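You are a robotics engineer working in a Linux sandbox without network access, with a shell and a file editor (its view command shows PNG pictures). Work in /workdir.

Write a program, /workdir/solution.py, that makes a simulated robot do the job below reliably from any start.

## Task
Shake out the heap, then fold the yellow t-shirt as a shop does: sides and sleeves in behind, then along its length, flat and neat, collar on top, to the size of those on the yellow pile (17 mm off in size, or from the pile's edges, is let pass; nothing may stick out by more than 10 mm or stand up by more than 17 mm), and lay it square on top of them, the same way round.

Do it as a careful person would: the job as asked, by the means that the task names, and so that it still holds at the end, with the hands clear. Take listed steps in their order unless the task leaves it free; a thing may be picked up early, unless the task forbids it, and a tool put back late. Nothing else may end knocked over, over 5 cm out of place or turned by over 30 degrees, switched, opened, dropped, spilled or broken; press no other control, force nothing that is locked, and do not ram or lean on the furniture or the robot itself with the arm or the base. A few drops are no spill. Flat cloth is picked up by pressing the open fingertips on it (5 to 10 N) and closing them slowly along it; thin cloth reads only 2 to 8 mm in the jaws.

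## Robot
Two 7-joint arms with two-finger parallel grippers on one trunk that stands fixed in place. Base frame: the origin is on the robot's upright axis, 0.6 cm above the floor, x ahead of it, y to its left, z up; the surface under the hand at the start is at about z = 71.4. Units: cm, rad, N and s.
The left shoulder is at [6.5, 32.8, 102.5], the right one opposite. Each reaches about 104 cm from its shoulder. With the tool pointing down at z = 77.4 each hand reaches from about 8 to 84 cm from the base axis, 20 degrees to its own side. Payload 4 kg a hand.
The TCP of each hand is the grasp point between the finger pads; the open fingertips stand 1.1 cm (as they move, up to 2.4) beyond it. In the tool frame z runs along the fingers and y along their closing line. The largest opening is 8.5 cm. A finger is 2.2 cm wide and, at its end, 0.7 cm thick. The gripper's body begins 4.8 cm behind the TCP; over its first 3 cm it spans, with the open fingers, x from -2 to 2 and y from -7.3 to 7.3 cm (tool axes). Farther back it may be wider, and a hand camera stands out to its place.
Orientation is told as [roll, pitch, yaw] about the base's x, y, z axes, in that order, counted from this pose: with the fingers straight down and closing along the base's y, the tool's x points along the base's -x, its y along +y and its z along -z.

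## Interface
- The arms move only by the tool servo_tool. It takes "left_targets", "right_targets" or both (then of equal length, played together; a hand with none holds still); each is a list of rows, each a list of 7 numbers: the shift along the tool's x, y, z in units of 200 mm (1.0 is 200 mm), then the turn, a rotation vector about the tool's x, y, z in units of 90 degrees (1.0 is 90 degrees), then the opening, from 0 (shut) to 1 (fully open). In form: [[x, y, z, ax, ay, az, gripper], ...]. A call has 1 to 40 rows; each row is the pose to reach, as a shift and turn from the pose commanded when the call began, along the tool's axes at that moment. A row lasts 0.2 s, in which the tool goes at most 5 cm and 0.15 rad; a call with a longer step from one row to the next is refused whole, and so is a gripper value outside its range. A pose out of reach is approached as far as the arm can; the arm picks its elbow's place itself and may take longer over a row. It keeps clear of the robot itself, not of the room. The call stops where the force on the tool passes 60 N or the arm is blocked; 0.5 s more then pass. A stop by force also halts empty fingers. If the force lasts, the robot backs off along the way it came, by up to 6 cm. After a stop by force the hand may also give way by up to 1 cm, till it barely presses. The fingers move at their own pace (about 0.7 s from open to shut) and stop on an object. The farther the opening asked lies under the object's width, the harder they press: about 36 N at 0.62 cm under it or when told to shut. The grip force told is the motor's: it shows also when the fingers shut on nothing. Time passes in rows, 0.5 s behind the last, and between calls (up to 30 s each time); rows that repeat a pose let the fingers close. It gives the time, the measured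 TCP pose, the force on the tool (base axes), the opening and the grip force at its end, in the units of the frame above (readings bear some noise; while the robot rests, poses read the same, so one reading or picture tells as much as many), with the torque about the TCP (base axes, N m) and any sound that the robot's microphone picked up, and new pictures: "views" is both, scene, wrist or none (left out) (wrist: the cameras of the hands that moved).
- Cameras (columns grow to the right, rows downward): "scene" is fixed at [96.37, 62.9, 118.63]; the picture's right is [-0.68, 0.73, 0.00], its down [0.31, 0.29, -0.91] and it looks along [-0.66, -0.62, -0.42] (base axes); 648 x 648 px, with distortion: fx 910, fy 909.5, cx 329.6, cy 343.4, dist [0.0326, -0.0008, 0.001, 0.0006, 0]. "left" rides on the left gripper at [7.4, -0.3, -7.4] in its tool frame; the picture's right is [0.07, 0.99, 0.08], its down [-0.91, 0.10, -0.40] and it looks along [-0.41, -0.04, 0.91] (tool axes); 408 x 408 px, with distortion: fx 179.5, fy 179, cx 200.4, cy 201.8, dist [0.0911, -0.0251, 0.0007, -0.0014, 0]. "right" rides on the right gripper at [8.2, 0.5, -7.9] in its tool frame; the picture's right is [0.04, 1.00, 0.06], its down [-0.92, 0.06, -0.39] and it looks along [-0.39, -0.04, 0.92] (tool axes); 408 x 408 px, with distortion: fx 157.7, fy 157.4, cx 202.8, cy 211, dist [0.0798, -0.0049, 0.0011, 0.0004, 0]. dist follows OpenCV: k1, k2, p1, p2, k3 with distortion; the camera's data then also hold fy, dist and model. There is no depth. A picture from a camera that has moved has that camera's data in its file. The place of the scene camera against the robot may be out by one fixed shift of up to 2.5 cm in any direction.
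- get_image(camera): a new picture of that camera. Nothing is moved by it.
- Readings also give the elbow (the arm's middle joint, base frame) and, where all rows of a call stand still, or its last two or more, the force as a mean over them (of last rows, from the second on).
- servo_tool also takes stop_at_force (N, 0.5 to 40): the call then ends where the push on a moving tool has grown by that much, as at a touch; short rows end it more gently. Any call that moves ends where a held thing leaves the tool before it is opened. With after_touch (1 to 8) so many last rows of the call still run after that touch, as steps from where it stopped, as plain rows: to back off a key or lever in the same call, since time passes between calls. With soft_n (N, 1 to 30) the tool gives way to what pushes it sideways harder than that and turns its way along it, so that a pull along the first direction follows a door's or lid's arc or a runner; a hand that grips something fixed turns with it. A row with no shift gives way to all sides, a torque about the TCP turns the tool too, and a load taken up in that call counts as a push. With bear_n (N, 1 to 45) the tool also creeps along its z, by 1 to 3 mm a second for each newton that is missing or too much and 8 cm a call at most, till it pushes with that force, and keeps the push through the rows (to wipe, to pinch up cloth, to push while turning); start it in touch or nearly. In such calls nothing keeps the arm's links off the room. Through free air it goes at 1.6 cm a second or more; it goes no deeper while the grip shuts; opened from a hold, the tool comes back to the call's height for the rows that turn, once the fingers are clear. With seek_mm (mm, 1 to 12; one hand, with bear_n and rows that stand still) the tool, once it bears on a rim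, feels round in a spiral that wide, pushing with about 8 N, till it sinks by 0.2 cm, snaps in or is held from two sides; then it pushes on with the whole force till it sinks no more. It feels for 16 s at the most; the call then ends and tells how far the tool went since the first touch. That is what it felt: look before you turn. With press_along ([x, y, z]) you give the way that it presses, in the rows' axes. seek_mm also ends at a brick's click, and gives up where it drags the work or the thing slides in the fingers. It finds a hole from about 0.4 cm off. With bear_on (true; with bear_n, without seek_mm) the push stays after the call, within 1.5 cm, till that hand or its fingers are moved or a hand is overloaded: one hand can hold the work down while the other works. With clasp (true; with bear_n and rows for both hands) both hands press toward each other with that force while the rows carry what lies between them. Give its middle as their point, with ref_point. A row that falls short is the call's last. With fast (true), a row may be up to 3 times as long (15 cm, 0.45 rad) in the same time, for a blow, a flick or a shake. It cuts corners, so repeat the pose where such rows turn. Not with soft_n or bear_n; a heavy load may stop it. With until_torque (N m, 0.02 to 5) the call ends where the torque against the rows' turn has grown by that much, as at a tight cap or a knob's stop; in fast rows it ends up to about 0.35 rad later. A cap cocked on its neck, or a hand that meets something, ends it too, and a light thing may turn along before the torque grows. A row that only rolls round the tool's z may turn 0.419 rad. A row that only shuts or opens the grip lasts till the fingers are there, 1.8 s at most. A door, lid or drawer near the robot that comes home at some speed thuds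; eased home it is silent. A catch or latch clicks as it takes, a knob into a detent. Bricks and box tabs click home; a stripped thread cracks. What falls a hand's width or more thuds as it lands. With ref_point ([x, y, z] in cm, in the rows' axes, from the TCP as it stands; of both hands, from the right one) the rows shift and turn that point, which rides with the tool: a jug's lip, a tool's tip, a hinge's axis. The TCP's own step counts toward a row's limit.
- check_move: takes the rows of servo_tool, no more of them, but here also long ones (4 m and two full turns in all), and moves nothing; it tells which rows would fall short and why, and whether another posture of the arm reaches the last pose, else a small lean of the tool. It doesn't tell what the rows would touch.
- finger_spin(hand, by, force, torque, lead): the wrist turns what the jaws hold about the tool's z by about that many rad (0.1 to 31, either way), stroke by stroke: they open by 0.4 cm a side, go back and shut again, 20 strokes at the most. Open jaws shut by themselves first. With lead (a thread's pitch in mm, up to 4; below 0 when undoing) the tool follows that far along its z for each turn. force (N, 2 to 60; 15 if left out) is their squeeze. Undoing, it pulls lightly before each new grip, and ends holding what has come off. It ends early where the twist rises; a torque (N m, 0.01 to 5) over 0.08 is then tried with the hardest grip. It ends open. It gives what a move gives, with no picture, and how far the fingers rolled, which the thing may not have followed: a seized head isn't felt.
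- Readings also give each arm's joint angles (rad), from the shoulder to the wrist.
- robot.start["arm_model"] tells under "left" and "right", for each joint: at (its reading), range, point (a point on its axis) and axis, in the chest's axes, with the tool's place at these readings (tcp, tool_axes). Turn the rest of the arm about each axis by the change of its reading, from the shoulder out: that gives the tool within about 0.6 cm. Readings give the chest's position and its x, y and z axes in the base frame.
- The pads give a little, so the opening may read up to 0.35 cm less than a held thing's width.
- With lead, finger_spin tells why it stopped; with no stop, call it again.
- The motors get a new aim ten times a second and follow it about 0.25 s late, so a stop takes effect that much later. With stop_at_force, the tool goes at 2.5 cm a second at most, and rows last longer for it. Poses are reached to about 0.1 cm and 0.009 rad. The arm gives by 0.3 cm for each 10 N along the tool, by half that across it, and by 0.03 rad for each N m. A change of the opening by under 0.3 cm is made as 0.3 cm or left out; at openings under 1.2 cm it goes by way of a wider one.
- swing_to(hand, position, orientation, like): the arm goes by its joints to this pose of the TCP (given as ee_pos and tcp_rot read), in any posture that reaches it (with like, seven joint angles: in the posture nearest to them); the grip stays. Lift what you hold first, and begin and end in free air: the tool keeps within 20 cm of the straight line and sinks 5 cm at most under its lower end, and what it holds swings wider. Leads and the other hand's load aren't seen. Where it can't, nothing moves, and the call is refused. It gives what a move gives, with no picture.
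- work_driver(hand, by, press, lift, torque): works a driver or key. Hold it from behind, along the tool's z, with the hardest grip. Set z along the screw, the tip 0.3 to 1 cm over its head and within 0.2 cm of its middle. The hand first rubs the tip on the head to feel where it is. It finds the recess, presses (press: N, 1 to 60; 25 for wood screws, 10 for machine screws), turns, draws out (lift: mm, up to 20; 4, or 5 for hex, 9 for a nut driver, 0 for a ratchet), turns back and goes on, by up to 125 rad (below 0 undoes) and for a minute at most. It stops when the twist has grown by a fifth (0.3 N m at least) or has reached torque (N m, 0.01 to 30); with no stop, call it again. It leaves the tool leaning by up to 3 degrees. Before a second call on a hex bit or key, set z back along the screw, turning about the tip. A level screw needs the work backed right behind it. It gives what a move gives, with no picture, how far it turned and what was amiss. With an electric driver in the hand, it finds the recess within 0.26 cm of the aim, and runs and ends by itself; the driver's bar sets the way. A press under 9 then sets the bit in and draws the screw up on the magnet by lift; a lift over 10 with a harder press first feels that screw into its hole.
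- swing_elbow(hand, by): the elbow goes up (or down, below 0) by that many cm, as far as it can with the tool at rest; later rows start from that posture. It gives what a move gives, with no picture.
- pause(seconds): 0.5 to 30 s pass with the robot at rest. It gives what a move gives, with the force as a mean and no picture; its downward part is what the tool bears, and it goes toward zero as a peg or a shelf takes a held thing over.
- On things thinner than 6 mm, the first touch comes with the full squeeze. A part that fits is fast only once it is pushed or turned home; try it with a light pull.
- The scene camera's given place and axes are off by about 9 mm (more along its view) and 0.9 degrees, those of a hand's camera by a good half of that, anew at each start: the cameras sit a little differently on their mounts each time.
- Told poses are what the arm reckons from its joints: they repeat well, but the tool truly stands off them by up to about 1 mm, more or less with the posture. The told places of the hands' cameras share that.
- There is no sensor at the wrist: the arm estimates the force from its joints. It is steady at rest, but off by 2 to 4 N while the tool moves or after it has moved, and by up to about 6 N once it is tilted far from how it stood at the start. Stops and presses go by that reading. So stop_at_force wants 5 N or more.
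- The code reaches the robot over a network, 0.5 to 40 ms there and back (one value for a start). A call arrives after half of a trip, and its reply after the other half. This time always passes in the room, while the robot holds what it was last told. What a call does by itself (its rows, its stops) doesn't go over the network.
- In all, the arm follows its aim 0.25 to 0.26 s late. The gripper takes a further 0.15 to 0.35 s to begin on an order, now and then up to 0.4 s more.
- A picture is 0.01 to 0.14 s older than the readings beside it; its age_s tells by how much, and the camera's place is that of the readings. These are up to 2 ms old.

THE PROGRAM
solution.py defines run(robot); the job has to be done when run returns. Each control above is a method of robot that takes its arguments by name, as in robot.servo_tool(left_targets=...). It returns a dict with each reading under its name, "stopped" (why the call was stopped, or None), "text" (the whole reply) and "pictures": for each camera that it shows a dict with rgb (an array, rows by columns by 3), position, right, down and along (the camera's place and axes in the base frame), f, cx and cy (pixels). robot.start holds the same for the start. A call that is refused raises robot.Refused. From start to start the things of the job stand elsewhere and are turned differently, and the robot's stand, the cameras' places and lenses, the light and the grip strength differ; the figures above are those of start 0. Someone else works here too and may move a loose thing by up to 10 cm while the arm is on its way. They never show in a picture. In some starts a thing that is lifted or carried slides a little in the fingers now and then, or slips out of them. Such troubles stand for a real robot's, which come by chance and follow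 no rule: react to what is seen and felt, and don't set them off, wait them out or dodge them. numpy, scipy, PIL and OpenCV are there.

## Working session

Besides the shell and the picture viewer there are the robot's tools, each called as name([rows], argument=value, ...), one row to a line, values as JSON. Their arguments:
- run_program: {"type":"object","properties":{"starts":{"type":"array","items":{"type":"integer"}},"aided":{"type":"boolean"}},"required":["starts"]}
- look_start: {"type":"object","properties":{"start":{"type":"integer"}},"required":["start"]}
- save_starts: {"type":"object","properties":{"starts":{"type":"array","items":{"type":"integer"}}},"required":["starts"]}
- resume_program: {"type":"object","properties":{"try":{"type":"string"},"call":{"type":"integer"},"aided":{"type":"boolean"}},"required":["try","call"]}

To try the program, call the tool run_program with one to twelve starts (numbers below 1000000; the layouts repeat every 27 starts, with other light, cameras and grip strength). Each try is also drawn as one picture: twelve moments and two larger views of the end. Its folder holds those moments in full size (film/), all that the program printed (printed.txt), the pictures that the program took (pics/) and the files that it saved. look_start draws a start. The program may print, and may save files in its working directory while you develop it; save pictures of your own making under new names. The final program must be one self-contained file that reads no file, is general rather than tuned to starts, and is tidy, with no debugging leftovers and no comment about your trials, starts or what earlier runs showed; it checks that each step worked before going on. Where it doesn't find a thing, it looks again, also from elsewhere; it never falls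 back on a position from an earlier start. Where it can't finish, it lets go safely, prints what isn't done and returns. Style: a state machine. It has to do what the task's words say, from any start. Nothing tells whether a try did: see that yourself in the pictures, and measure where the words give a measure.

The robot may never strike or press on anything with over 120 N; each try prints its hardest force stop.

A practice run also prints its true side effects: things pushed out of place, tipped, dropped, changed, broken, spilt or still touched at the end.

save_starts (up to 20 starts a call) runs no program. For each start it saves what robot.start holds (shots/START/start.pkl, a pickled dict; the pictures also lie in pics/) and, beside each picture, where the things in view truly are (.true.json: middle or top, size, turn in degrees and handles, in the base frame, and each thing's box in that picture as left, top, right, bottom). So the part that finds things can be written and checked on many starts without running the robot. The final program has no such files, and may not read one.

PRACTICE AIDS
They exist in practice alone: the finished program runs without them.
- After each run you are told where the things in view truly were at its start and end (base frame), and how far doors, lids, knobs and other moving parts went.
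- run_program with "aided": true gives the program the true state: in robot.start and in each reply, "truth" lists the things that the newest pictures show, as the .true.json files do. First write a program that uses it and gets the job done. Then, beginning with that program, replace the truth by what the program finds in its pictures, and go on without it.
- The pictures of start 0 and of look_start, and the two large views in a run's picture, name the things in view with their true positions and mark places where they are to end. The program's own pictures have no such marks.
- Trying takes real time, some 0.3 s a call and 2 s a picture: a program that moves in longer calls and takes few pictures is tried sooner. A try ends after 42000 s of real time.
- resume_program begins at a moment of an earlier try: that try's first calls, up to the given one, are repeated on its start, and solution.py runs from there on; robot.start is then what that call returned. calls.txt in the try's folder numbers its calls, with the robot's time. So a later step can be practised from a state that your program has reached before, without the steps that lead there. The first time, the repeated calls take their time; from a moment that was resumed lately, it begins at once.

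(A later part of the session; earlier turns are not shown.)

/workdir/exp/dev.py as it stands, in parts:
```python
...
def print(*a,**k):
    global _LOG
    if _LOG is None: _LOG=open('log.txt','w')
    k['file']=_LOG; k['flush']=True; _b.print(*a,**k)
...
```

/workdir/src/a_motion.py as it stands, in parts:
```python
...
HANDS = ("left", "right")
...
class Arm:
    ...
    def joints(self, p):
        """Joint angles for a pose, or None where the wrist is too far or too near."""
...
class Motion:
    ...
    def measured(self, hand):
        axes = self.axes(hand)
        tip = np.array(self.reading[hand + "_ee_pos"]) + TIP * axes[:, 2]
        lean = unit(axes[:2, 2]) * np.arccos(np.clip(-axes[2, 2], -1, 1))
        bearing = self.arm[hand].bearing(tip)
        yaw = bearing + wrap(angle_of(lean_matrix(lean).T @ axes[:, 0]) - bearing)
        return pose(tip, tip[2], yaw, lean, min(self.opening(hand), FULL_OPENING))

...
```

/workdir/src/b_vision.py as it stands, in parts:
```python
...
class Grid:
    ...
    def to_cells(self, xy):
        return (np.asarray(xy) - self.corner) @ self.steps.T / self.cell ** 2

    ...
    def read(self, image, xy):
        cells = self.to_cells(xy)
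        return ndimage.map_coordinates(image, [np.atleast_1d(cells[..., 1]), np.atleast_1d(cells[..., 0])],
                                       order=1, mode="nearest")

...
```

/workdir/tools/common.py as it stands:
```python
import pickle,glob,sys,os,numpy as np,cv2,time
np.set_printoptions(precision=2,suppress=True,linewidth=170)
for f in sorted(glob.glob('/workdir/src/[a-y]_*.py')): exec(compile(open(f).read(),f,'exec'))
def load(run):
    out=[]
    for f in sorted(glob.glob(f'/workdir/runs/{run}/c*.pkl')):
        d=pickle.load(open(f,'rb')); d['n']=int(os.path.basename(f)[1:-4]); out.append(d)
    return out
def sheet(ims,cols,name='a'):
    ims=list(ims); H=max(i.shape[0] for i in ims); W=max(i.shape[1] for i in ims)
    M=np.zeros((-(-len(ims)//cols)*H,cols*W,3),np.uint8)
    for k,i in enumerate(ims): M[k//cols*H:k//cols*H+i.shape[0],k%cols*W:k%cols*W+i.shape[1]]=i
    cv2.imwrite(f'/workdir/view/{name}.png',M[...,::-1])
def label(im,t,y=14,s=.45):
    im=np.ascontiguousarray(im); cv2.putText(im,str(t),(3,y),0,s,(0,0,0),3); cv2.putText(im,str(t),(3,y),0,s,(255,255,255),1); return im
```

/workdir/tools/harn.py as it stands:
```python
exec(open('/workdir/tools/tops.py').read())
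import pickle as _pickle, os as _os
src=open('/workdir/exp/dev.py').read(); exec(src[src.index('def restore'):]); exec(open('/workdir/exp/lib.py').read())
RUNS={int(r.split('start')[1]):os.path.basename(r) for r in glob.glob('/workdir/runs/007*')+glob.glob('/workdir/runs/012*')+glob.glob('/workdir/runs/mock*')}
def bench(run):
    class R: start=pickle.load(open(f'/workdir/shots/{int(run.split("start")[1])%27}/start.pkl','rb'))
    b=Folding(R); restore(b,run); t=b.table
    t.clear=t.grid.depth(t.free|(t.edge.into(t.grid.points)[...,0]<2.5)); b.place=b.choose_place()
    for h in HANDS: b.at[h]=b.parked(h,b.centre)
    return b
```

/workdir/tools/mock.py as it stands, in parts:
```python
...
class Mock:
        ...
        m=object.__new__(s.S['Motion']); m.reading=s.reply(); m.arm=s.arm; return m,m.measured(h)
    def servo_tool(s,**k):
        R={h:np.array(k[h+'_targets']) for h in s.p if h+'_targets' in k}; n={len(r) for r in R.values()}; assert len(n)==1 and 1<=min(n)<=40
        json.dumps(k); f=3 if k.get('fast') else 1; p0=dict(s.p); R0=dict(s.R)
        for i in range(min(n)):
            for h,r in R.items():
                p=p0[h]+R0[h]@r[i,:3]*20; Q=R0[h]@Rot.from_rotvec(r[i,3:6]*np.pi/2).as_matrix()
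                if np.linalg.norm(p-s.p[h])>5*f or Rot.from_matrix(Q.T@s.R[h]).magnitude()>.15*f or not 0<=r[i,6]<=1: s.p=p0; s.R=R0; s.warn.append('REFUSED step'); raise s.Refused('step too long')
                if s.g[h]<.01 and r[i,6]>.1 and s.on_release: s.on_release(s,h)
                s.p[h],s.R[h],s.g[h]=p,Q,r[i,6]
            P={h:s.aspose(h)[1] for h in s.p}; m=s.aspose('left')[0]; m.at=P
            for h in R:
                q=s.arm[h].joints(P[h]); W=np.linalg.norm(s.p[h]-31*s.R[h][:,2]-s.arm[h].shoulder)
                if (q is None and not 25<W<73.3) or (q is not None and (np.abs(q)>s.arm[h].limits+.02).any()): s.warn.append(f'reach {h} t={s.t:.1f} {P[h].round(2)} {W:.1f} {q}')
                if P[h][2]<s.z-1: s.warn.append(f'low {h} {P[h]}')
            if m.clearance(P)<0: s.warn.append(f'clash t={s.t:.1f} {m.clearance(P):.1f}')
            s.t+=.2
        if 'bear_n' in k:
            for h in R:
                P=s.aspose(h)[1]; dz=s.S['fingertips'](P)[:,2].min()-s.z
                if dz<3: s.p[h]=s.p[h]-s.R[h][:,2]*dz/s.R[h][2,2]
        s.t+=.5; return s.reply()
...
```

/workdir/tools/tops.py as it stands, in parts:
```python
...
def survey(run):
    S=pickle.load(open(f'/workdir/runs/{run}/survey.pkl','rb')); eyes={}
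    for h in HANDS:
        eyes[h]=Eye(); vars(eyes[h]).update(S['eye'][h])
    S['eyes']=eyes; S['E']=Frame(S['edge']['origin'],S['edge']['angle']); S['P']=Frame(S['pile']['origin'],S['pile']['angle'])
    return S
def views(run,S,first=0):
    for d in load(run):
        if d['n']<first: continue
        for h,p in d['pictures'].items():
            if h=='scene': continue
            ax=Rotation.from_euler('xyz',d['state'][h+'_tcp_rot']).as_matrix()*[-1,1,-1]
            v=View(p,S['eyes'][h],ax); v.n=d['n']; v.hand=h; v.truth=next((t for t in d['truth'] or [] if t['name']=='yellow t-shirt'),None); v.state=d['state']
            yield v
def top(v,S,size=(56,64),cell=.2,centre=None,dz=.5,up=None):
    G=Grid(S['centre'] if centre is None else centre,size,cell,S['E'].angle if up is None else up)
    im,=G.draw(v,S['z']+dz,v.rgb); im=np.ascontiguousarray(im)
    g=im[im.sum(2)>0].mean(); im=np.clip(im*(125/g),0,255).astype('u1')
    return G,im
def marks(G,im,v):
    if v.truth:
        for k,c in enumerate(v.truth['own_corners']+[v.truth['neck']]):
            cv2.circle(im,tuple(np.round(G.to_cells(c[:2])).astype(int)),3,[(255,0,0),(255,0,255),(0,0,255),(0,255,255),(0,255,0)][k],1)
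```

View /workdir/view/a.png

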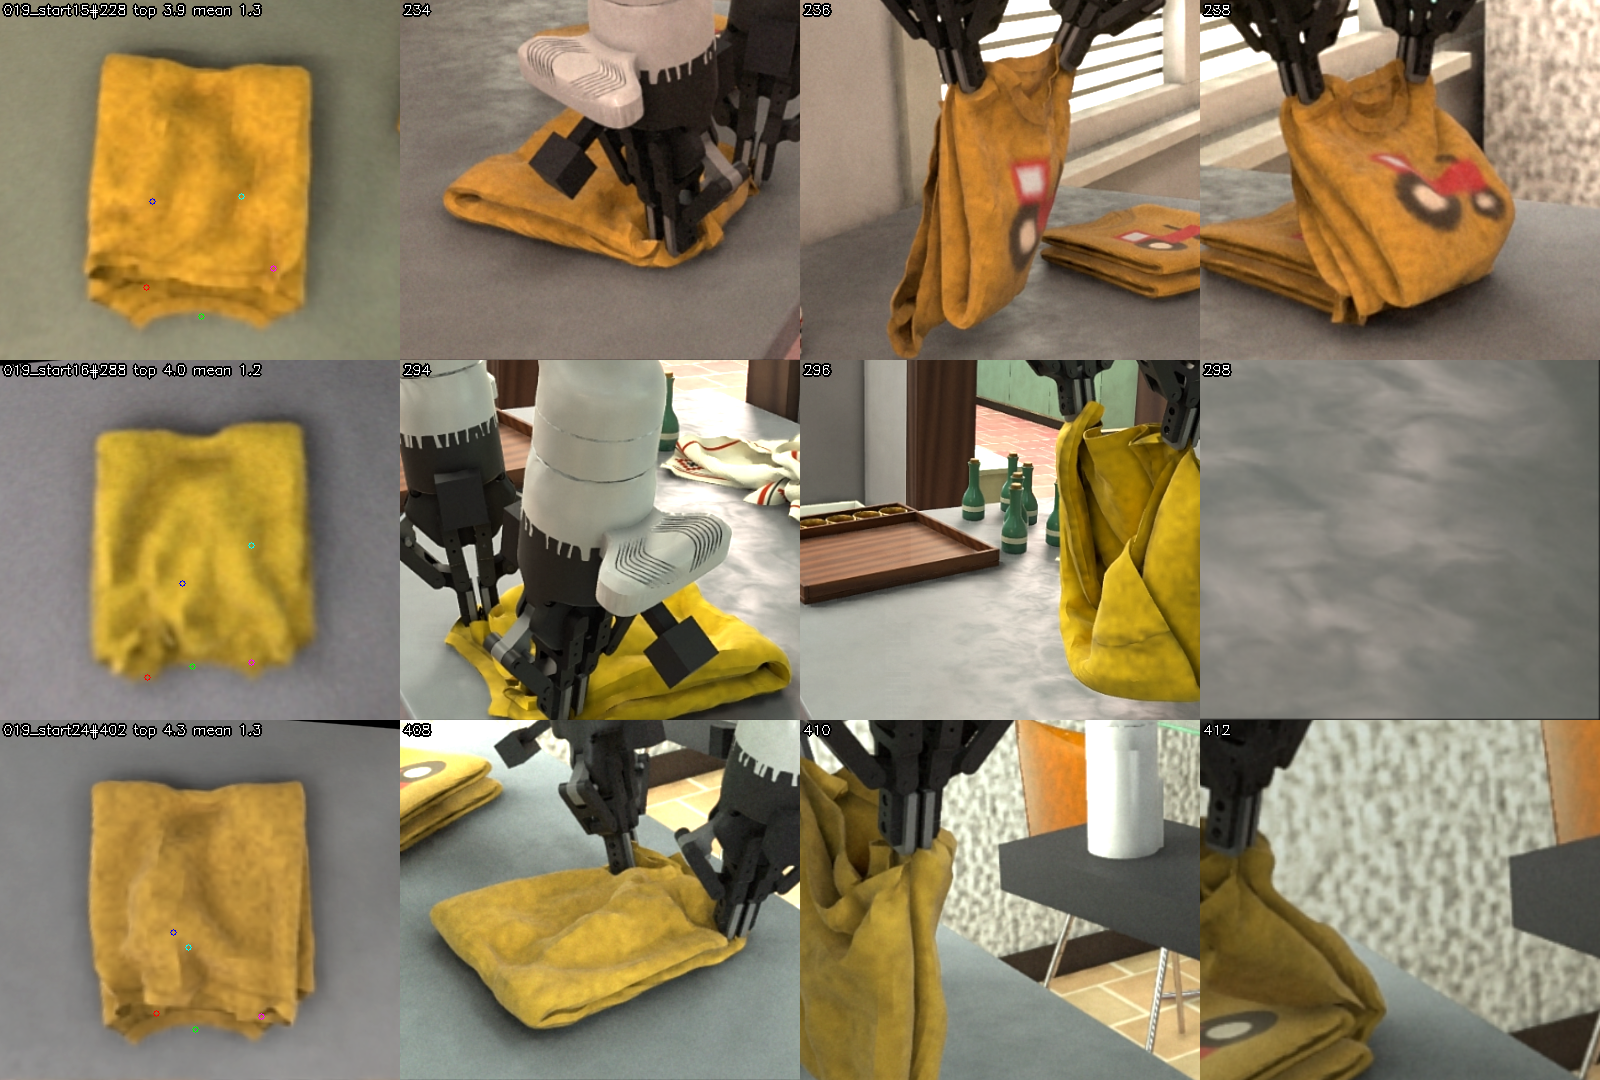

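```bash
cd /workdir && f(){ awk -v a="#$2 " -v b="#$3 " 'index($0,a){p=1} p{print} index($0,b){exit}' runs/019_start$1/log.txt | grep -v 'truth\|scene' | sed 's/servo_tool//; s/real=[0-9]*//' | cut -c1-520; echo; }; f 11 219 231; f 11 313 321; f 18 116 126; f 18 148 154;  f 18 170 176; f 18 247 262
```

```text
   #219 get_image  {'camera': 'left'} t= 
SIDE 0.8952380952380953 [(2, -15.1, 8.7), (10, -15.7, 9.7), (20, -16.0, 9.8), (30, -22.8, 10.0), (38, -19.3, 10.1)]
STATE fold_second_side 220
PLAN 1.22 20 ('left', array([78.86, 23.23, 72.44, -0.34,  0.23, -0.11]), array([-0.01,  0.05, -0.01]), array([0.33, 0.23, 0.11])) ('right', array([46.6 , 31.56, 72.99,  0.67,  0.57,  0.41]), array([-0.01,  0.92,  0.03]), array([-0.68,  0.66, -0.28]))
   #221  l10 r10 {'fast': True} t=384.6  | l [78.39, 23.5, 84.44] F[0.2, 0.8, 1.6] o=4.67 | r [45.28, 30.68, 83.63] F[1.6, -4.8, -2.6] o=4.23
   #222  l5 r5  t=386.9  | l [78.17, 23.55, 75.28] F[0.6, 1.0, 1.3] o=4.67 | r [44.95, 30.43, 74.92] F[2.2, -3.8, -0.4] o=4.23
   #223  l5 r5 {'bear_n': 8} t=388.4  | l [78.38, 23.55, 74.81] F[-1.2, 1.7, 7.7] o=4.73 | r [45.34, 30.85, 74.86] F[-2.2, -4.2, 6.7] o=4.29
   #224  l5 r5  t=395.5  | l [77.89, 21.67, 75.15] F[-0.7, 0.3, 9.2] o=0.41 | r [46.42, 29.53, 75.04] F[-0.5, -2.9, 9.1] o=0.23
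   #226  l12 r12  t=397.8  | l [77.84, 21.68, 75.19] F[0.1, 0.7, 5.9] o=0.32 | r [46.52, 29.59, 75.22] F[2.2, -2.2, -0.2] o=0.23 stops so far: 1, the hardest at 60 N stopped in row 1 (right hand): the force on the tool passed its limit at 60 N (the readings are from after the stop); the commanded pose is now the measured one
fold_second_side: a hand didn't get to its place
STATE recover 226
   #227  r1  t=399.6  | r [46.49, 29.64, 75.24] F[1.6, -3.0, -0.7] o=4.47 stops so far: 1, the hardest at 60 N
   #228  l3 r3  t=401.4  | l [77.82, 21.74, 86.63] F[0.7, 0.6, 2.1] o=0.32 | r [46.47, 29.56, 86.19] F[0.1, -3.3, -0.3] o=4.47 stops so far: 1, the hardest at 60 N
   #229  r10 {'fast': True} t=404.1  | r [46.44, -44.31, 106.32] F[0.8, 0.2, 1.1] o=4.47 stops so far: 1, the hardest at 60 N
   #230  l16 {'fast': True} t=408.1  | l [62.6, 12.79, 84.59] F[0.1, 0.4, 1.0] o=0.32 stops so far: 1, the hardest at 60 N
   #231  l1 r1  t=409.9  | l [62.62, 12.75, 84.63] F[-0.1, 0.2, 1.7] o=4.52 | r [46.43, -44.33, 106.28] F[1.4, -2.0, 0.9] o=4.47 stops so far: 1, the hardest at 60 N

SEEN area 1003 hem 1.00 ink 0.0/0.0
   flat 0.77 up False rolled 11.4 off [22.4  25.94] -86.56611415604958
STATE lift_by_hem 313
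PLAN 0.59 20 ('right', array([43.02, -5.03, 72.31, -0.47,  0.02,  0.03]), array([0.95, 0.13, 0.18]), array([1.03, 0.16, 0.09])) ('left', array([70.67, -3.25, 72.48,  0.32,  0.13,  0.08]), array([ 0.95,  0.05, -0.01]), array([1.81, 0.08, 0.12]))
   #314  l5 r5 {'fast': True} t=567.7  | l [70.01, -3.33, 90.37] F[0.4, 2.0, 0.8] o=3.71 | r [42.95, -5.03, 90.3] F[-0.1, -1.5, 2.8] o=3.51 stops so far: 1, the hardest at 60 N
   #315  l6 r6  t=569.4  | l [70.18, -3.53, 75.34] F[1.6, 0.8, 0.9] o=3.71 | r [42.99, -5.09, 75.09] F[-0.5, -2.3, 0.8] o=3.51 stops so far: 1, the hardest at 60 N
   #316  r5 l5 {'bear_n': 8} t=571.0  | l [70.28, -3.51, 74.83] F[-2.2, 0.8, 6.7] o=3.77 | r [43.06, -4.96, 74.77] F[-2.2, -1.0, 7.3] o=3.6 stops so far: 1, the hardest at 60 N
   #317  r5 l5  t=578.5  | l [69.94, -1.97, 75.01] F[2.1, 0.3, 9.4] o=0.35 | r [43.73, -3.73, 74.97] F[-1.3, -5.3, 7.8] o=0.29 stops so far: 1, the hardest at 60 N
   #319  l14 r14 {'fast': True} t=581.9  | l [70.7, 6.32, 90.45] F[1.9, 0.4, 0.5] o=0.32 | r [42.21, 2.44, 87.05] F[0.5, -1.9, -0.4] o=0.29 right hand out of reach, approached as far as the arm can: row 4 (row 4: the arm would meet the other arm; short by 4.1 cm and 0.14 rad) stops so far: 1, the hardest at 60 N
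lift_by_hem: a hand didn't get to its place
STATE recover 319
   #320  r1  t=583.7  | r [42.22, 2.44, 87.05] F[-0.1, -2.1, -0.6] o=4.47 stops so far: 1, the hardest at 60 N
   #321  l1 r1  t=585.2  | l [70.61, 6.18, 90.3] F[2.1, 0.3, 1.8] o=0.32 | r [42.22, 2.44, 87.05] F[-0.2, -2.2, -0.5] o=4.47 stops so far: 1, the hardest at 60 N

SEEN area 1058 hem 0.92 ink 0.0/0.0
   flat 0.57 up False rolled 10.8 off [21.99 26.06] -87.1725885205663
STATE lift_by_hem 116
PLAN 0.51 20 ('right', array([43.47, 11.51, 72.56, -0.2 ,  0.01,  0.03]), array([1.2 , 0.08, 0.21]), array([1.26, 0.45, 0.37])) ('left', array([71.91, 20.94, 72.56,  0.85, -0.03,  0.02]), array([ 1.2 ,  0.02, -0.19]), array([ 2.31, -0.03, -0.02]))
   #117  l10 r10 {'fast': True} t=198.9  | l [71.85, 20.81, 90.4] F[0.9, 0.9, 0.6] o=3.66 | r [43.54, 11.42, 90.64] F[0.0, -1.2, 2.4] o=3.74
   #118  l6 r6  t=200.6  | l [71.85, 20.89, 75.23] F[0.8, 0.2, 1.1] o=3.66 | r [43.42, 11.28, 75.42] F[0.9, 0.2, 1.0] o=3.74
   #119  r5 l5 {'bear_n': 8} t=202.1  | l [71.88, 20.85, 75.15] F[0.6, -0.1, 7.7] o=3.74 | r [43.44, 11.4, 75.04] F[-0.2, -0.1, 7.5] o=3.81
   #120  r5 l5  t=208.8  | l [70.98, 21.79, 75.36] F[1.9, 0.0, 10.3] o=0.3 | r [43.76, 12.84, 75.26] F[-1.7, -1.8, 11.0] o=0.3
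   #122  l13 r13 {'fast': True} t=212.8  | l [39.06, 42.3, 122.72] F[-0.1, 1.1, -1.0] o=0.3 | r [45.36, 13.68, 122.88] F[-0.9, 1.3, 0.5] o=0.3
   #124  l5 r5 {'fast': True} t=216.8  | l [39.08, 42.33, 122.79] F[-1.0, -1.0, 0.0] o=0.3 | r [45.4, 13.67, 122.85] F[-0.4, 0.8, -0.6] o=0.3
   #125  l24 r24  t=223.2  | l [70.25, 48.34, 76.96] F[0.0, -0.1, -0.6] o=0.3 | r [76.59, 20.23, 75.58] F[0.0, 3.3, -1.1] o=0.3 left hand out of reach, approached as far as the arm can: row 24 (row 24: joint 1 at its end (1 is at the shoulder); short by 2.2 cm and 0.087 rad)
lift_by_hem: a hand didn't get to its place
STATE recover 125
   #126  r1  t=224.6  | r [76.64, 20.3, 75.88] F[0.3, 1.1, -0.4] o=4.51

   #148  r5 {'bear_n': 8} t=266.0  | r [54.6, 14.5, 75.04] F[0.1, 0.4, 7.2] o=4.29
   #149  r5  t=272.7  | r [54.42, 16.23, 75.3] F[-2.1, -0.8, 8.6] o=0.44
   #151  l1  t=274.8  | l [49.91, 53.38, 91.45] F[-0.3, 0.8, 1.5] o=4.48
   #152  l4 r4 {'fast': True} t=276.7  | l [39.82, 60.58, 99.37] F[-1.1, 1.4, -0.9] o=4.48 | r [54.34, 16.17, 89.66] F[0.3, 1.4, 1.1] o=0.41 left hand out of reach, approached as far as the arm can: row 3 (row 3: joint 1 at its end (1 is at the shoulder); short by 6.3 cm and 0.122 rad)
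   #153  r9 {'fast': True} t=278.6  | r [52.05, 31.88, 119.69] F[-1.4, 1.7, -3.5] o=0.33 right hand out of reach, approached as far as the arm can: row 7 (row 7: the arm would meet the other arm; short by 4.4 cm and 0.14 rad)
shake_out: a hand didn't get to its place
STATE recover 153
   #154  l1  t=279.3  | l [39.85, 60.59, 99.35] F[-0.4, 1.0, -1.2] o=4.48

   #170  l1  t=308.1  | l [68.95, 31.48, 77.13] F[0.0, 2.1, 0.1] o=2.0
   #171  l4  t=309.4  | l [70.33, 31.32, 75.36] F[-0.7, 1.1, 2.2] o=4.92
   #172  l5 {'bear_n': 8} t=310.9  | l [70.34, 31.35, 75.22] F[-1.2, 1.2, 7.8] o=5.0
   #173  l5  t=317.2  | l [68.59, 31.46, 75.55] F[-1.3, 2.3, 15.9] o=0.22
   #175  l12 {'fast': True} t=318.3  | l [68.29, 31.53, 92.41] F[0.7, -0.1, -0.9] o=0.07 stopped in row 3 (left hand): the held thing left the tool; the commanded pose is now the measured one
shake_out: a hand didn't get to its place
STATE recover 175
   #176  r1  t=319.0  | r [48.3, -35.38, 107.09] F[1.5, 1.1, 0.3] o=4.51

   #247 get_image  {'camera': 'left'} t= 
SEEN area 841 hem 0.75 ink 0.0/0.0
STATE lift_by_tips 248
PLAN 1.30 20 ('left', array([52.36, 51.53, 72.82,  1.38,  0.08,  0.24]), array([1.06, 0.15, 0.2 ]), array([1.06, 0.15, 0.2 ])) ('right', array([73.73, 11.97, 72.88,  0.26,  0.28,  0.11]), array([-0.06,  0.42,  0.1 ]), array([-0.06,  0.42,  0.1 ]))
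   #249  l7 r7 {'fast': True} t=456.1  | l [52.13, 51.15, 90.42] F[0.9, 1.5, 1.2] o=3.85 | r [73.09, 11.26, 91.08] F[-1.0, 1.2, -1.2] o=3.81
   #250  l6 r6  t=458.6  | l [51.91, 51.0, 75.44] F[1.0, 1.6, 0.8] o=3.85 | r [73.09, 11.13, 76.15] F[-1.4, 0.9, -0.3] o=3.81
   #251  l5 r5 {'bear_n': 8} t=460.1  | l [52.13, 51.04, 75.24] F[0.0, -0.6, 8.5] o=3.92 | r [73.52, 11.38, 75.22] F[-1.3, 1.1, 4.3] o=3.85
   #252  l5 r5  t=466.9  | l [53.52, 50.9, 75.46] F[-2.6, 0.7, 10.6] o=0.48 | r [73.22, 12.97, 75.4] F[-0.1, 1.2, 5.9] o=0.0
MISSED ['right']
   #254  r1  t=468.8  | r [73.23, 12.98, 75.42] F[0.0, -0.5, 0.5] o=2.0
   #255  r1  t=470.4  | r [73.09, 12.71, 76.84] F[-1.2, 1.7, -0.5] o=2.0
   #256  r4  t=471.7  | r [72.74, 11.93, 75.22] F[1.0, 0.5, 0.5] o=4.48
   #257  r5 {'bear_n': 8} t=473.2  | r [72.94, 12.01, 75.17] F[-1.9, -0.3, 6.9] o=4.51
   #258  r5  t=475.3  | r [72.67, 13.81, 75.44] F[-0.9, 0.1, 6.7] o=0.0
MISSED ['right']
   #260  r1  t=477.1  | r [72.65, 13.81, 75.43] F[-0.3, 2.1, -0.7] o=2.0
   #261  r1  t=478.1  | r [72.46, 13.68, 76.9] F[0.3, 1.2, -0.5] o=2.0
   #262  r4  t=480.2  | r [72.66, 12.28, 75.37] F[0.2, 0.4, -1.4] o=5.29
```

```bash
cd /workdir && cat > tools/joints.py <<'E'
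exec(open('/workdir/tools/harn.py').read())
run=sys.argv[1]; lo,hi=map(int,sys.argv[2:4]); b=bench(run)
print(b.arm['left'].limits,b.arm['left'].shoulder,b.arm['left'].upper,b.arm['left'].fore,b.arm['left'].hand)
for d in load(run):
    if lo<=d['n']<=hi:
        b.reading=d['state']; o=[]
        for h in HANDS:
            p=b.measured(h); o+=[p[:3].round(0),np.array(d['state'][h+'_joint angles']),b.arm[h].joints(p)[[0,1,4,5]] if b.arm[h].joints(p) is not None else None,'|']
        print(d['n'],*o)
E
python3 tools/joints.py 019_start18 95 165; python3 tools/joints.py 019_start11 200 235;  python3 tools/joints.py 019_start11 300 320; sed -n '/#319 /p' runs/019_start11/log.txt | cut -c1-100; ls runs/019_start11 | grep -v pkl
```

```text
[3.05 2.2  3.05 2.53 3.05 2.04 3.05] [  6.01  33.01 102.47] 42.070924639232736 31.44058046537945 30.95004684972222
99 [ 53.  30. 115.] [ 0.17  0.4   0.19  0.96 -0.07  1.8  -0.22] [0.07 0.4  0.01 1.79] | [ 48. -35. 105.] [ 0.48  0.31  0.73  1.48 -0.2   1.44  0.21] [-0.04  0.27  0.    1.42] |
100 [ 53.  30. 115.] [ 0.17  0.4   0.19  0.96 -0.07  1.8  -0.22] [0.07 0.4  0.01 1.79] | [ 48. -35. 105.] [ 0.48  0.31  0.73  1.48 -0.2   1.44  0.21] [-0.04  0.27  0.    1.42] |
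105 [42. 42. 73.] [-0.76  0.81 -0.72  2.14  1.06  0.56  1.16] [-0.26  0.65 -0.04  0.3 ] | [47. 14. 73.] [ 1.12  1.07  0.56  1.19 -0.6   1.01 -1.09] [ 0.86  1.02 -0.01  0.91] |
107 [ 37.  37. 121.] [-1.82 -0.47 -0.86  1.41 -0.51  1.83  0.51] [-0.06 -0.15  0.05  1.65] | [ 64.  45. 122.] [ 0.86  1.05  0.38  0.24 -0.93  0.74 -0.3 ] None |
109 [43. 14. 73.] [-1.92 -1.11 -1.84  2.25 -1.68  1.06  1.31] [ 0.47  0.64  0.15 -0.07] | [70. 21. 73.] [ 0.78  1.36  0.49  0.47 -0.6   0.99  0.55] [ 0.69  1.35 -0.05  0.95] |
112 [42. 12. 77.] [-1.81 -1.02 -1.76  2.23 -1.54  1.04  1.16] [0.54 0.53 0.12 0.06] | [72. 20. 77.] [ 0.77  1.29  0.52  0.52 -0.63  0.98  0.59] [ 0.66  1.28 -0.06  0.93] |
115 [ 53.  30. 115.] [-2.56 -0.65 -1.71  0.92 -0.72  2.    0.25] [0.06 0.4  0.   1.8 ] | [ 48. -35. 104.] [ 0.64  0.36  0.97  1.49 -0.29  1.45  0.3 ] [-0.04  0.27  0.01  1.41] |
116 [ 53.  30. 115.] [-2.56 -0.65 -1.71  0.92 -0.72  2.    0.25] [0.06 0.4  0.   1.8 ] | [ 48. -35. 104.] [ 0.64  0.36  0.97  1.49 -0.29  1.45  0.3 ] [-0.04  0.27  0.01  1.41] |
121 [71. 22. 73.] [-2.79 -1.21 -2.52  0.85 -0.58  1.25 -0.73] [0.18 1.15 0.02 1.16] | [44. 13. 73.] [ 1.21  1.04  0.68  1.33 -0.74  1.   -0.58] [ 0.87  0.96 -0.03  0.84] |
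123 [ 39.  42. 120.] [-2.81 -0.27 -1.89  1.14 -0.47  2.02 -1.04] [-0.47  0.13 -0.23  1.9 ] | [ 45.  14. 121.] [ 0.82  0.67  0.28  0.35 -0.43  1.88  0.97] None |
133 [ 53.  30. 115.] [-2.56 -0.65 -1.69  0.92 -0.72  2.01  0.27] [0.06 0.4  0.   1.81] | [ 48. -35. 104.] [ 0.53  0.31  0.8   1.5  -0.23  1.43  0.24] [-0.05  0.26 -0.01  1.4 ] |
134 [ 53.  30. 115.] [-2.56 -0.65 -1.69  0.92 -0.72  2.01  0.27] [0.06 0.4  0.   1.81] | [ 48. -35. 104.] [ 0.53  0.31  0.8   1.5  -0.23  1.43  0.24] [-0.05  0.26 -0.01  1.4 ] |
139 [74. 41. 73.] [-2.98 -1.36 -2.01  0.75 -1.06  1.42  0.48] [-0.1   1.19  0.04  1.18] | [ 48. -35. 105.] [ 0.52  0.31  0.81  1.5  -0.23  1.43  0.24] [-0.06  0.26 -0.01  1.4 ] |
145 [50. 53. 89.] [-2.93 -0.89 -1.82  1.55 -0.87  1.4   0.76] [-0.43  0.53 -0.    1.03] | [ 51.  17. 107.] [ 0.98  0.81  0.55  0.54 -0.44  1.64 -0.47] [ 0.84  0.8  -0.    1.61] |
150 [50. 53. 89.] [-2.94 -0.89 -1.82  1.55 -0.87  1.4   0.76] [-0.43  0.53 -0.    1.03] | [54. 16. 73.] [ 0.94  1.22  0.51  0.79 -0.55  1.21 -0.42] [ 0.78  1.19 -0.03  1.15] |
162 [ 53.  30. 115.] [-0.13  0.42 -0.35  0.92  0.14  1.82 -0.38] [ 0.06  0.4  -0.    1.81] | [ 49. -35. 105.] [ 0.53  0.33  0.8   1.47 -0.22  1.45  0.24] [-0.03  0.28  0.02  1.42] |
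163 [ 53.  30. 115.] [-0.13  0.42 -0.35  0.92  0.14  1.82 -0.38] [ 0.06  0.4  -0.    1.81] | [ 49. -35. 105.] [ 0.53  0.33  0.8   1.47 -0.22  1.45  0.24] [-0.03  0.28  0.02  1.42] |
[3.05 2.2  3.05 2.53 3.05 2.04 3.05] [  6.01  33.   102.47] 42.083019140741314 31.45064387258232 30.95002100160837
200 [80. 26. 77.] [ 0.26  1.29  0.83  0.55 -0.85  1.36 -2.19] [ 0.08  1.24 -0.03  1.25] | [80. -5. 77.] [ 0.3   1.31 -0.21  0.41  0.17  1.22  0.64] [ 0.34  1.3  -0.05  1.21] |
203 [ 53.  13. 119.] [ 0.2   0.43 -0.42  0.79  0.2   1.8  -0.48] [ 0.39  0.4  -0.    1.79] | [ 47. -44. 104.] [-0.22  0.28  0.06  1.47 -0.01  1.4   0.02] [-0.26  0.28  0.    1.4 ] |
204 [ 53.  13. 119.] [ 0.2   0.43 -0.42  0.79  0.2   1.8  -0.48] [ 0.39  0.4  -0.    1.79] | [ 47. -44. 104.] [-0.22  0.28  0.06  1.47 -0.01  1.4   0.02] [-0.26  0.28  0.    1.4 ] |
209 [ 46. -10.  73.] [ 0.77  0.9  -0.24  1.56  0.63  0.58 -1.05] [0.91 0.88 0.31 0.52] | [79. -3. 73.] [ 0.31  1.31 -0.16  0.55  0.06  1.05  0.24] [ 0.35  1.3  -0.11  1.05] |
211 [46. -1. 80.] [ 0.84  0.62 -0.02  1.86  0.58  0.46 -1.36] [0.85 0.62 0.56 0.46] | [78. -1. 75.] [ 0.41  1.34 -0.04  0.39  0.02  1.21 -0.4 ] [ 0.41  1.34 -0.02  1.21] |
213 [46.  7. 74.] [ 0.74  0.73  0.05  1.94  0.49  0.37 -1.53] [0.71 0.73 0.56 0.39] | [78.  1. 73.] [ 0.59  1.35  0.2   0.44  0.06  1.12 -1.16] [0.55 1.35 0.27 1.13] |
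216 [45.  9. 78.] [ 0.69  0.61  0.01  1.98  0.46  0.44 -1.47] [0.69 0.61 0.48 0.44] | [79.  3. 77.] [ 0.62  1.26  0.22  0.56  0.08  1.01 -1.19] [0.57 1.26 0.31 1.02] |
219 [ 53.  12. 119.] [ 0.33  0.42 -0.19  0.78  0.09  1.8  -0.45] [ 0.42  0.41 -0.    1.79] | [ 46. -45. 104.] [-0.19  0.27  0.12  1.49 -0.03  1.39  0.04] [-0.28  0.27  0.    1.39] |
220 [ 53.  12. 119.] [ 0.33  0.42 -0.19  0.78  0.09  1.8  -0.45] [ 0.42  0.41 -0.    1.79] | [ 46. -45. 104.] [-0.19  0.27  0.12  1.49 -0.03  1.39  0.04] [-0.28  0.27  0.    1.39] |
225 [78. 21. 73.] [ 0.04  1.14 -0.19  0.96  0.12  0.81  0.16] [ 0.12  1.12 -0.11  0.81] | [48. 30. 73.] [ 1.35  1.09  0.42  1.43  0.44  0.07 -1.02] [1.13 1.06 1.51 0.31] |
234 [ 53.  14. 119.] [ 0.32  0.39 -0.14  0.83  0.06  1.77 -0.4 ] [ 0.39  0.39 -0.    1.77] | [ 47. -44. 104.] [-0.56  0.29 -0.39  1.48  0.1   1.39 -0.1 ] [-0.27  0.27 -0.01  1.39] |
235 [ 53.  14. 119.] [ 0.32  0.39 -0.14  0.83  0.06  1.77 -0.4 ] [ 0.39  0.39 -0.    1.77] | [ 47. -44. 104.] [-0.56  0.29 -0.39  1.48  0.1   1.39 -0.1 ] [-0.27  0.27 -0.01  1.39] |
[3.05 2.2  3.05 2.53 3.05 2.04 3.05] [  6.01  33.   102.47] 42.083019140741314 31.45064387258232 30.95002100160837
302 [79. 25. 73.] [-0.14  1.37 -0.77  0.57  0.6   1.25  0.86] [ 0.03  1.28 -0.2   1.21] | [78. -4. 73.] [ 0.47  1.38  0.92  0.55 -1.19  1.29 -2.11] [ 0.28  1.32 -0.25  1.12] |
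304 [ 42.  21. 120.] [-1.13 -0.39 -0.96  1.47 -0.36  1.47  0.05] [ 0.5  -0.13  0.22  1.42] | [ 70.  23. 121.] [ 0.65  0.89  0.64  0.28 -1.04  1.26 -0.46] None |
306 [43. -3. 73.] [-1.97 -0.81 -2.55  1.98 -1.35  0.34  0.93] [0.83 0.74 0.84 0.12] | [71. -1. 73.] [ 0.62  1.34  0.8   0.55 -0.79  1.37  0.34] [0.45 1.29 0.   1.27] |
309 [42. -5. 77.] [-1.82 -0.77 -2.39  1.96 -1.14  0.45  0.67] [0.88 0.65 0.49 0.22] | [73. -3. 77.] [ 0.56  1.32  0.79  0.43 -0.77  1.47  0.32] [0.42 1.29 0.   1.4 ] |
312 [ 53.  14. 119.] [-2.32 -0.54 -1.96  0.8  -0.63  1.91  0.02] [ 0.39  0.39 -0.01  1.77] | [ 47. -44. 104.] [ 0.55  0.45  1.25  1.51 -0.42  1.49  0.44] [-0.26  0.27  0.    1.39] |
313 [ 53.  14. 119.] [-2.32 -0.54 -1.96  0.8  -0.63  1.91  0.02] [ 0.39  0.39 -0.01  1.77] | [ 47. -44. 104.] [ 0.55  0.45  1.25  1.51 -0.42  1.49  0.44] [-0.26  0.27  0.    1.39] |
318 [70. -2. 73.] [-2.4  -1.65 -0.95  0.55 -2.04  1.7  -0.59] [0.56 1.28 0.14 1.21] | [44. -4. 73.] [ 1.23  0.99  0.96  1.81 -1.08  0.92 -0.23] [ 0.65  0.78 -0.03  0.53] |
   #319 servo_tool l14 r14 {'fast': True} t=581.9 real=5118 | l [70.7, 6.32, 90.45] F[1.9, 0.4, 0.5]
calls.txt
film
film.png
log.txt
pics
printed.txt
solution.py
```

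```bash
cd /workdir && cat tools/tipsheet.py; cat > tools/unf.py <<'E'
exec(open('/workdir/tools/tops.py').read())
import re
# unf.py RUN st st ... : every look of sort_out, with the places pinched next
T=[]
for st in sys.argv[2:]:
    run=f'{sys.argv[1]}_start{st}'; S=survey(run); txt=open(f'/workdir/runs/{run}/log.txt').read(); VV={v.n:v for v in views(run,S,50)}
    for m in re.finditer(r'SEEN area (\d+) hem (\S+).*?\nSTATE (\w+) (\d+)(.*?)(?=STATE (?:sort_out|spread|recover|fold))',txt,re.S):
        if int(m[1])<420 or m[3].startswith('fold'): continue
        v=VV[max(k for k in VV if k<=int(m[4]))]; G,im=top(v,S,(56,64),.28); marks(G,im,v)
        b=re.search(r"bear_n.*",m[5])
        for p in re.findall(r"[lr] \[(.*?)\]",b[0] if b else ''): cv2.drawMarker(im,tuple(np.round(G.to_cells(np.array(eval(p))[:2])).astype(int)),(255,255,255),cv2.MARKER_TILTED_CROSS,8)
        T.append(label(im,f'{st}#{v.n} {m[1]} {m[2]} {m[3][-4:]}'))
sheet(T,7)
E
python3 tools/unf.py 019 11 19 22 24
```

```text
exec(open('/workdir/tools/tops.py').read())
import re
T=[]
for f in sorted(glob.glob(f'/workdir/runs/{sys.argv[1]}*/log.txt'),key=lambda f:int(f.split('start')[1].split('/')[0])):
    run=f.split('/')[-2]; S=survey(run); txt=open(f).read(); VV={v.n:v for v in views(run,S,50)}
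    for m in re.finditer(r'STATE lift_by_tips (\d+)',txt):
        n=int(m[1]); v=VV[max(k for k in VV if k<=n)]; rest=txt[m.end():]
        G,im=top(v,S,(50,66),.25); marks(G,im,v)
        pile=np.c_[np.tile(S['P'].out(rectangle(24,20)),(2,1)),[S['z']]*4+[S['pile_z']]*4]
        B=find_cloth(v,S['centre'],S['z']+.3,pile)
        for t in B.tips(2.15): cv2.drawMarker(im,tuple(np.round(G.to_cells(t)).astype(int)),(255,255,255),cv2.MARKER_CROSS,7)
        nxt=re.search(r'STATE (\w+)',rest)[1]
        if nxt=='spread':
            for p in re.findall(r'\| \w (\[.*?\])',re.search(r'.*bear_n.*',rest)[0]): cv2.circle(im,tuple(np.round(G.to_cells(eval(p)[:2])).astype(int)),7,(0,0,0),1)
        r=re.search(r'SEEN area \d+ hem ([\d.]+)',rest)
        T.append(label(im,f'{run[9:]}#{n} {nxt[:5]} {r and r[1]}'))
sheet(T,6)
```

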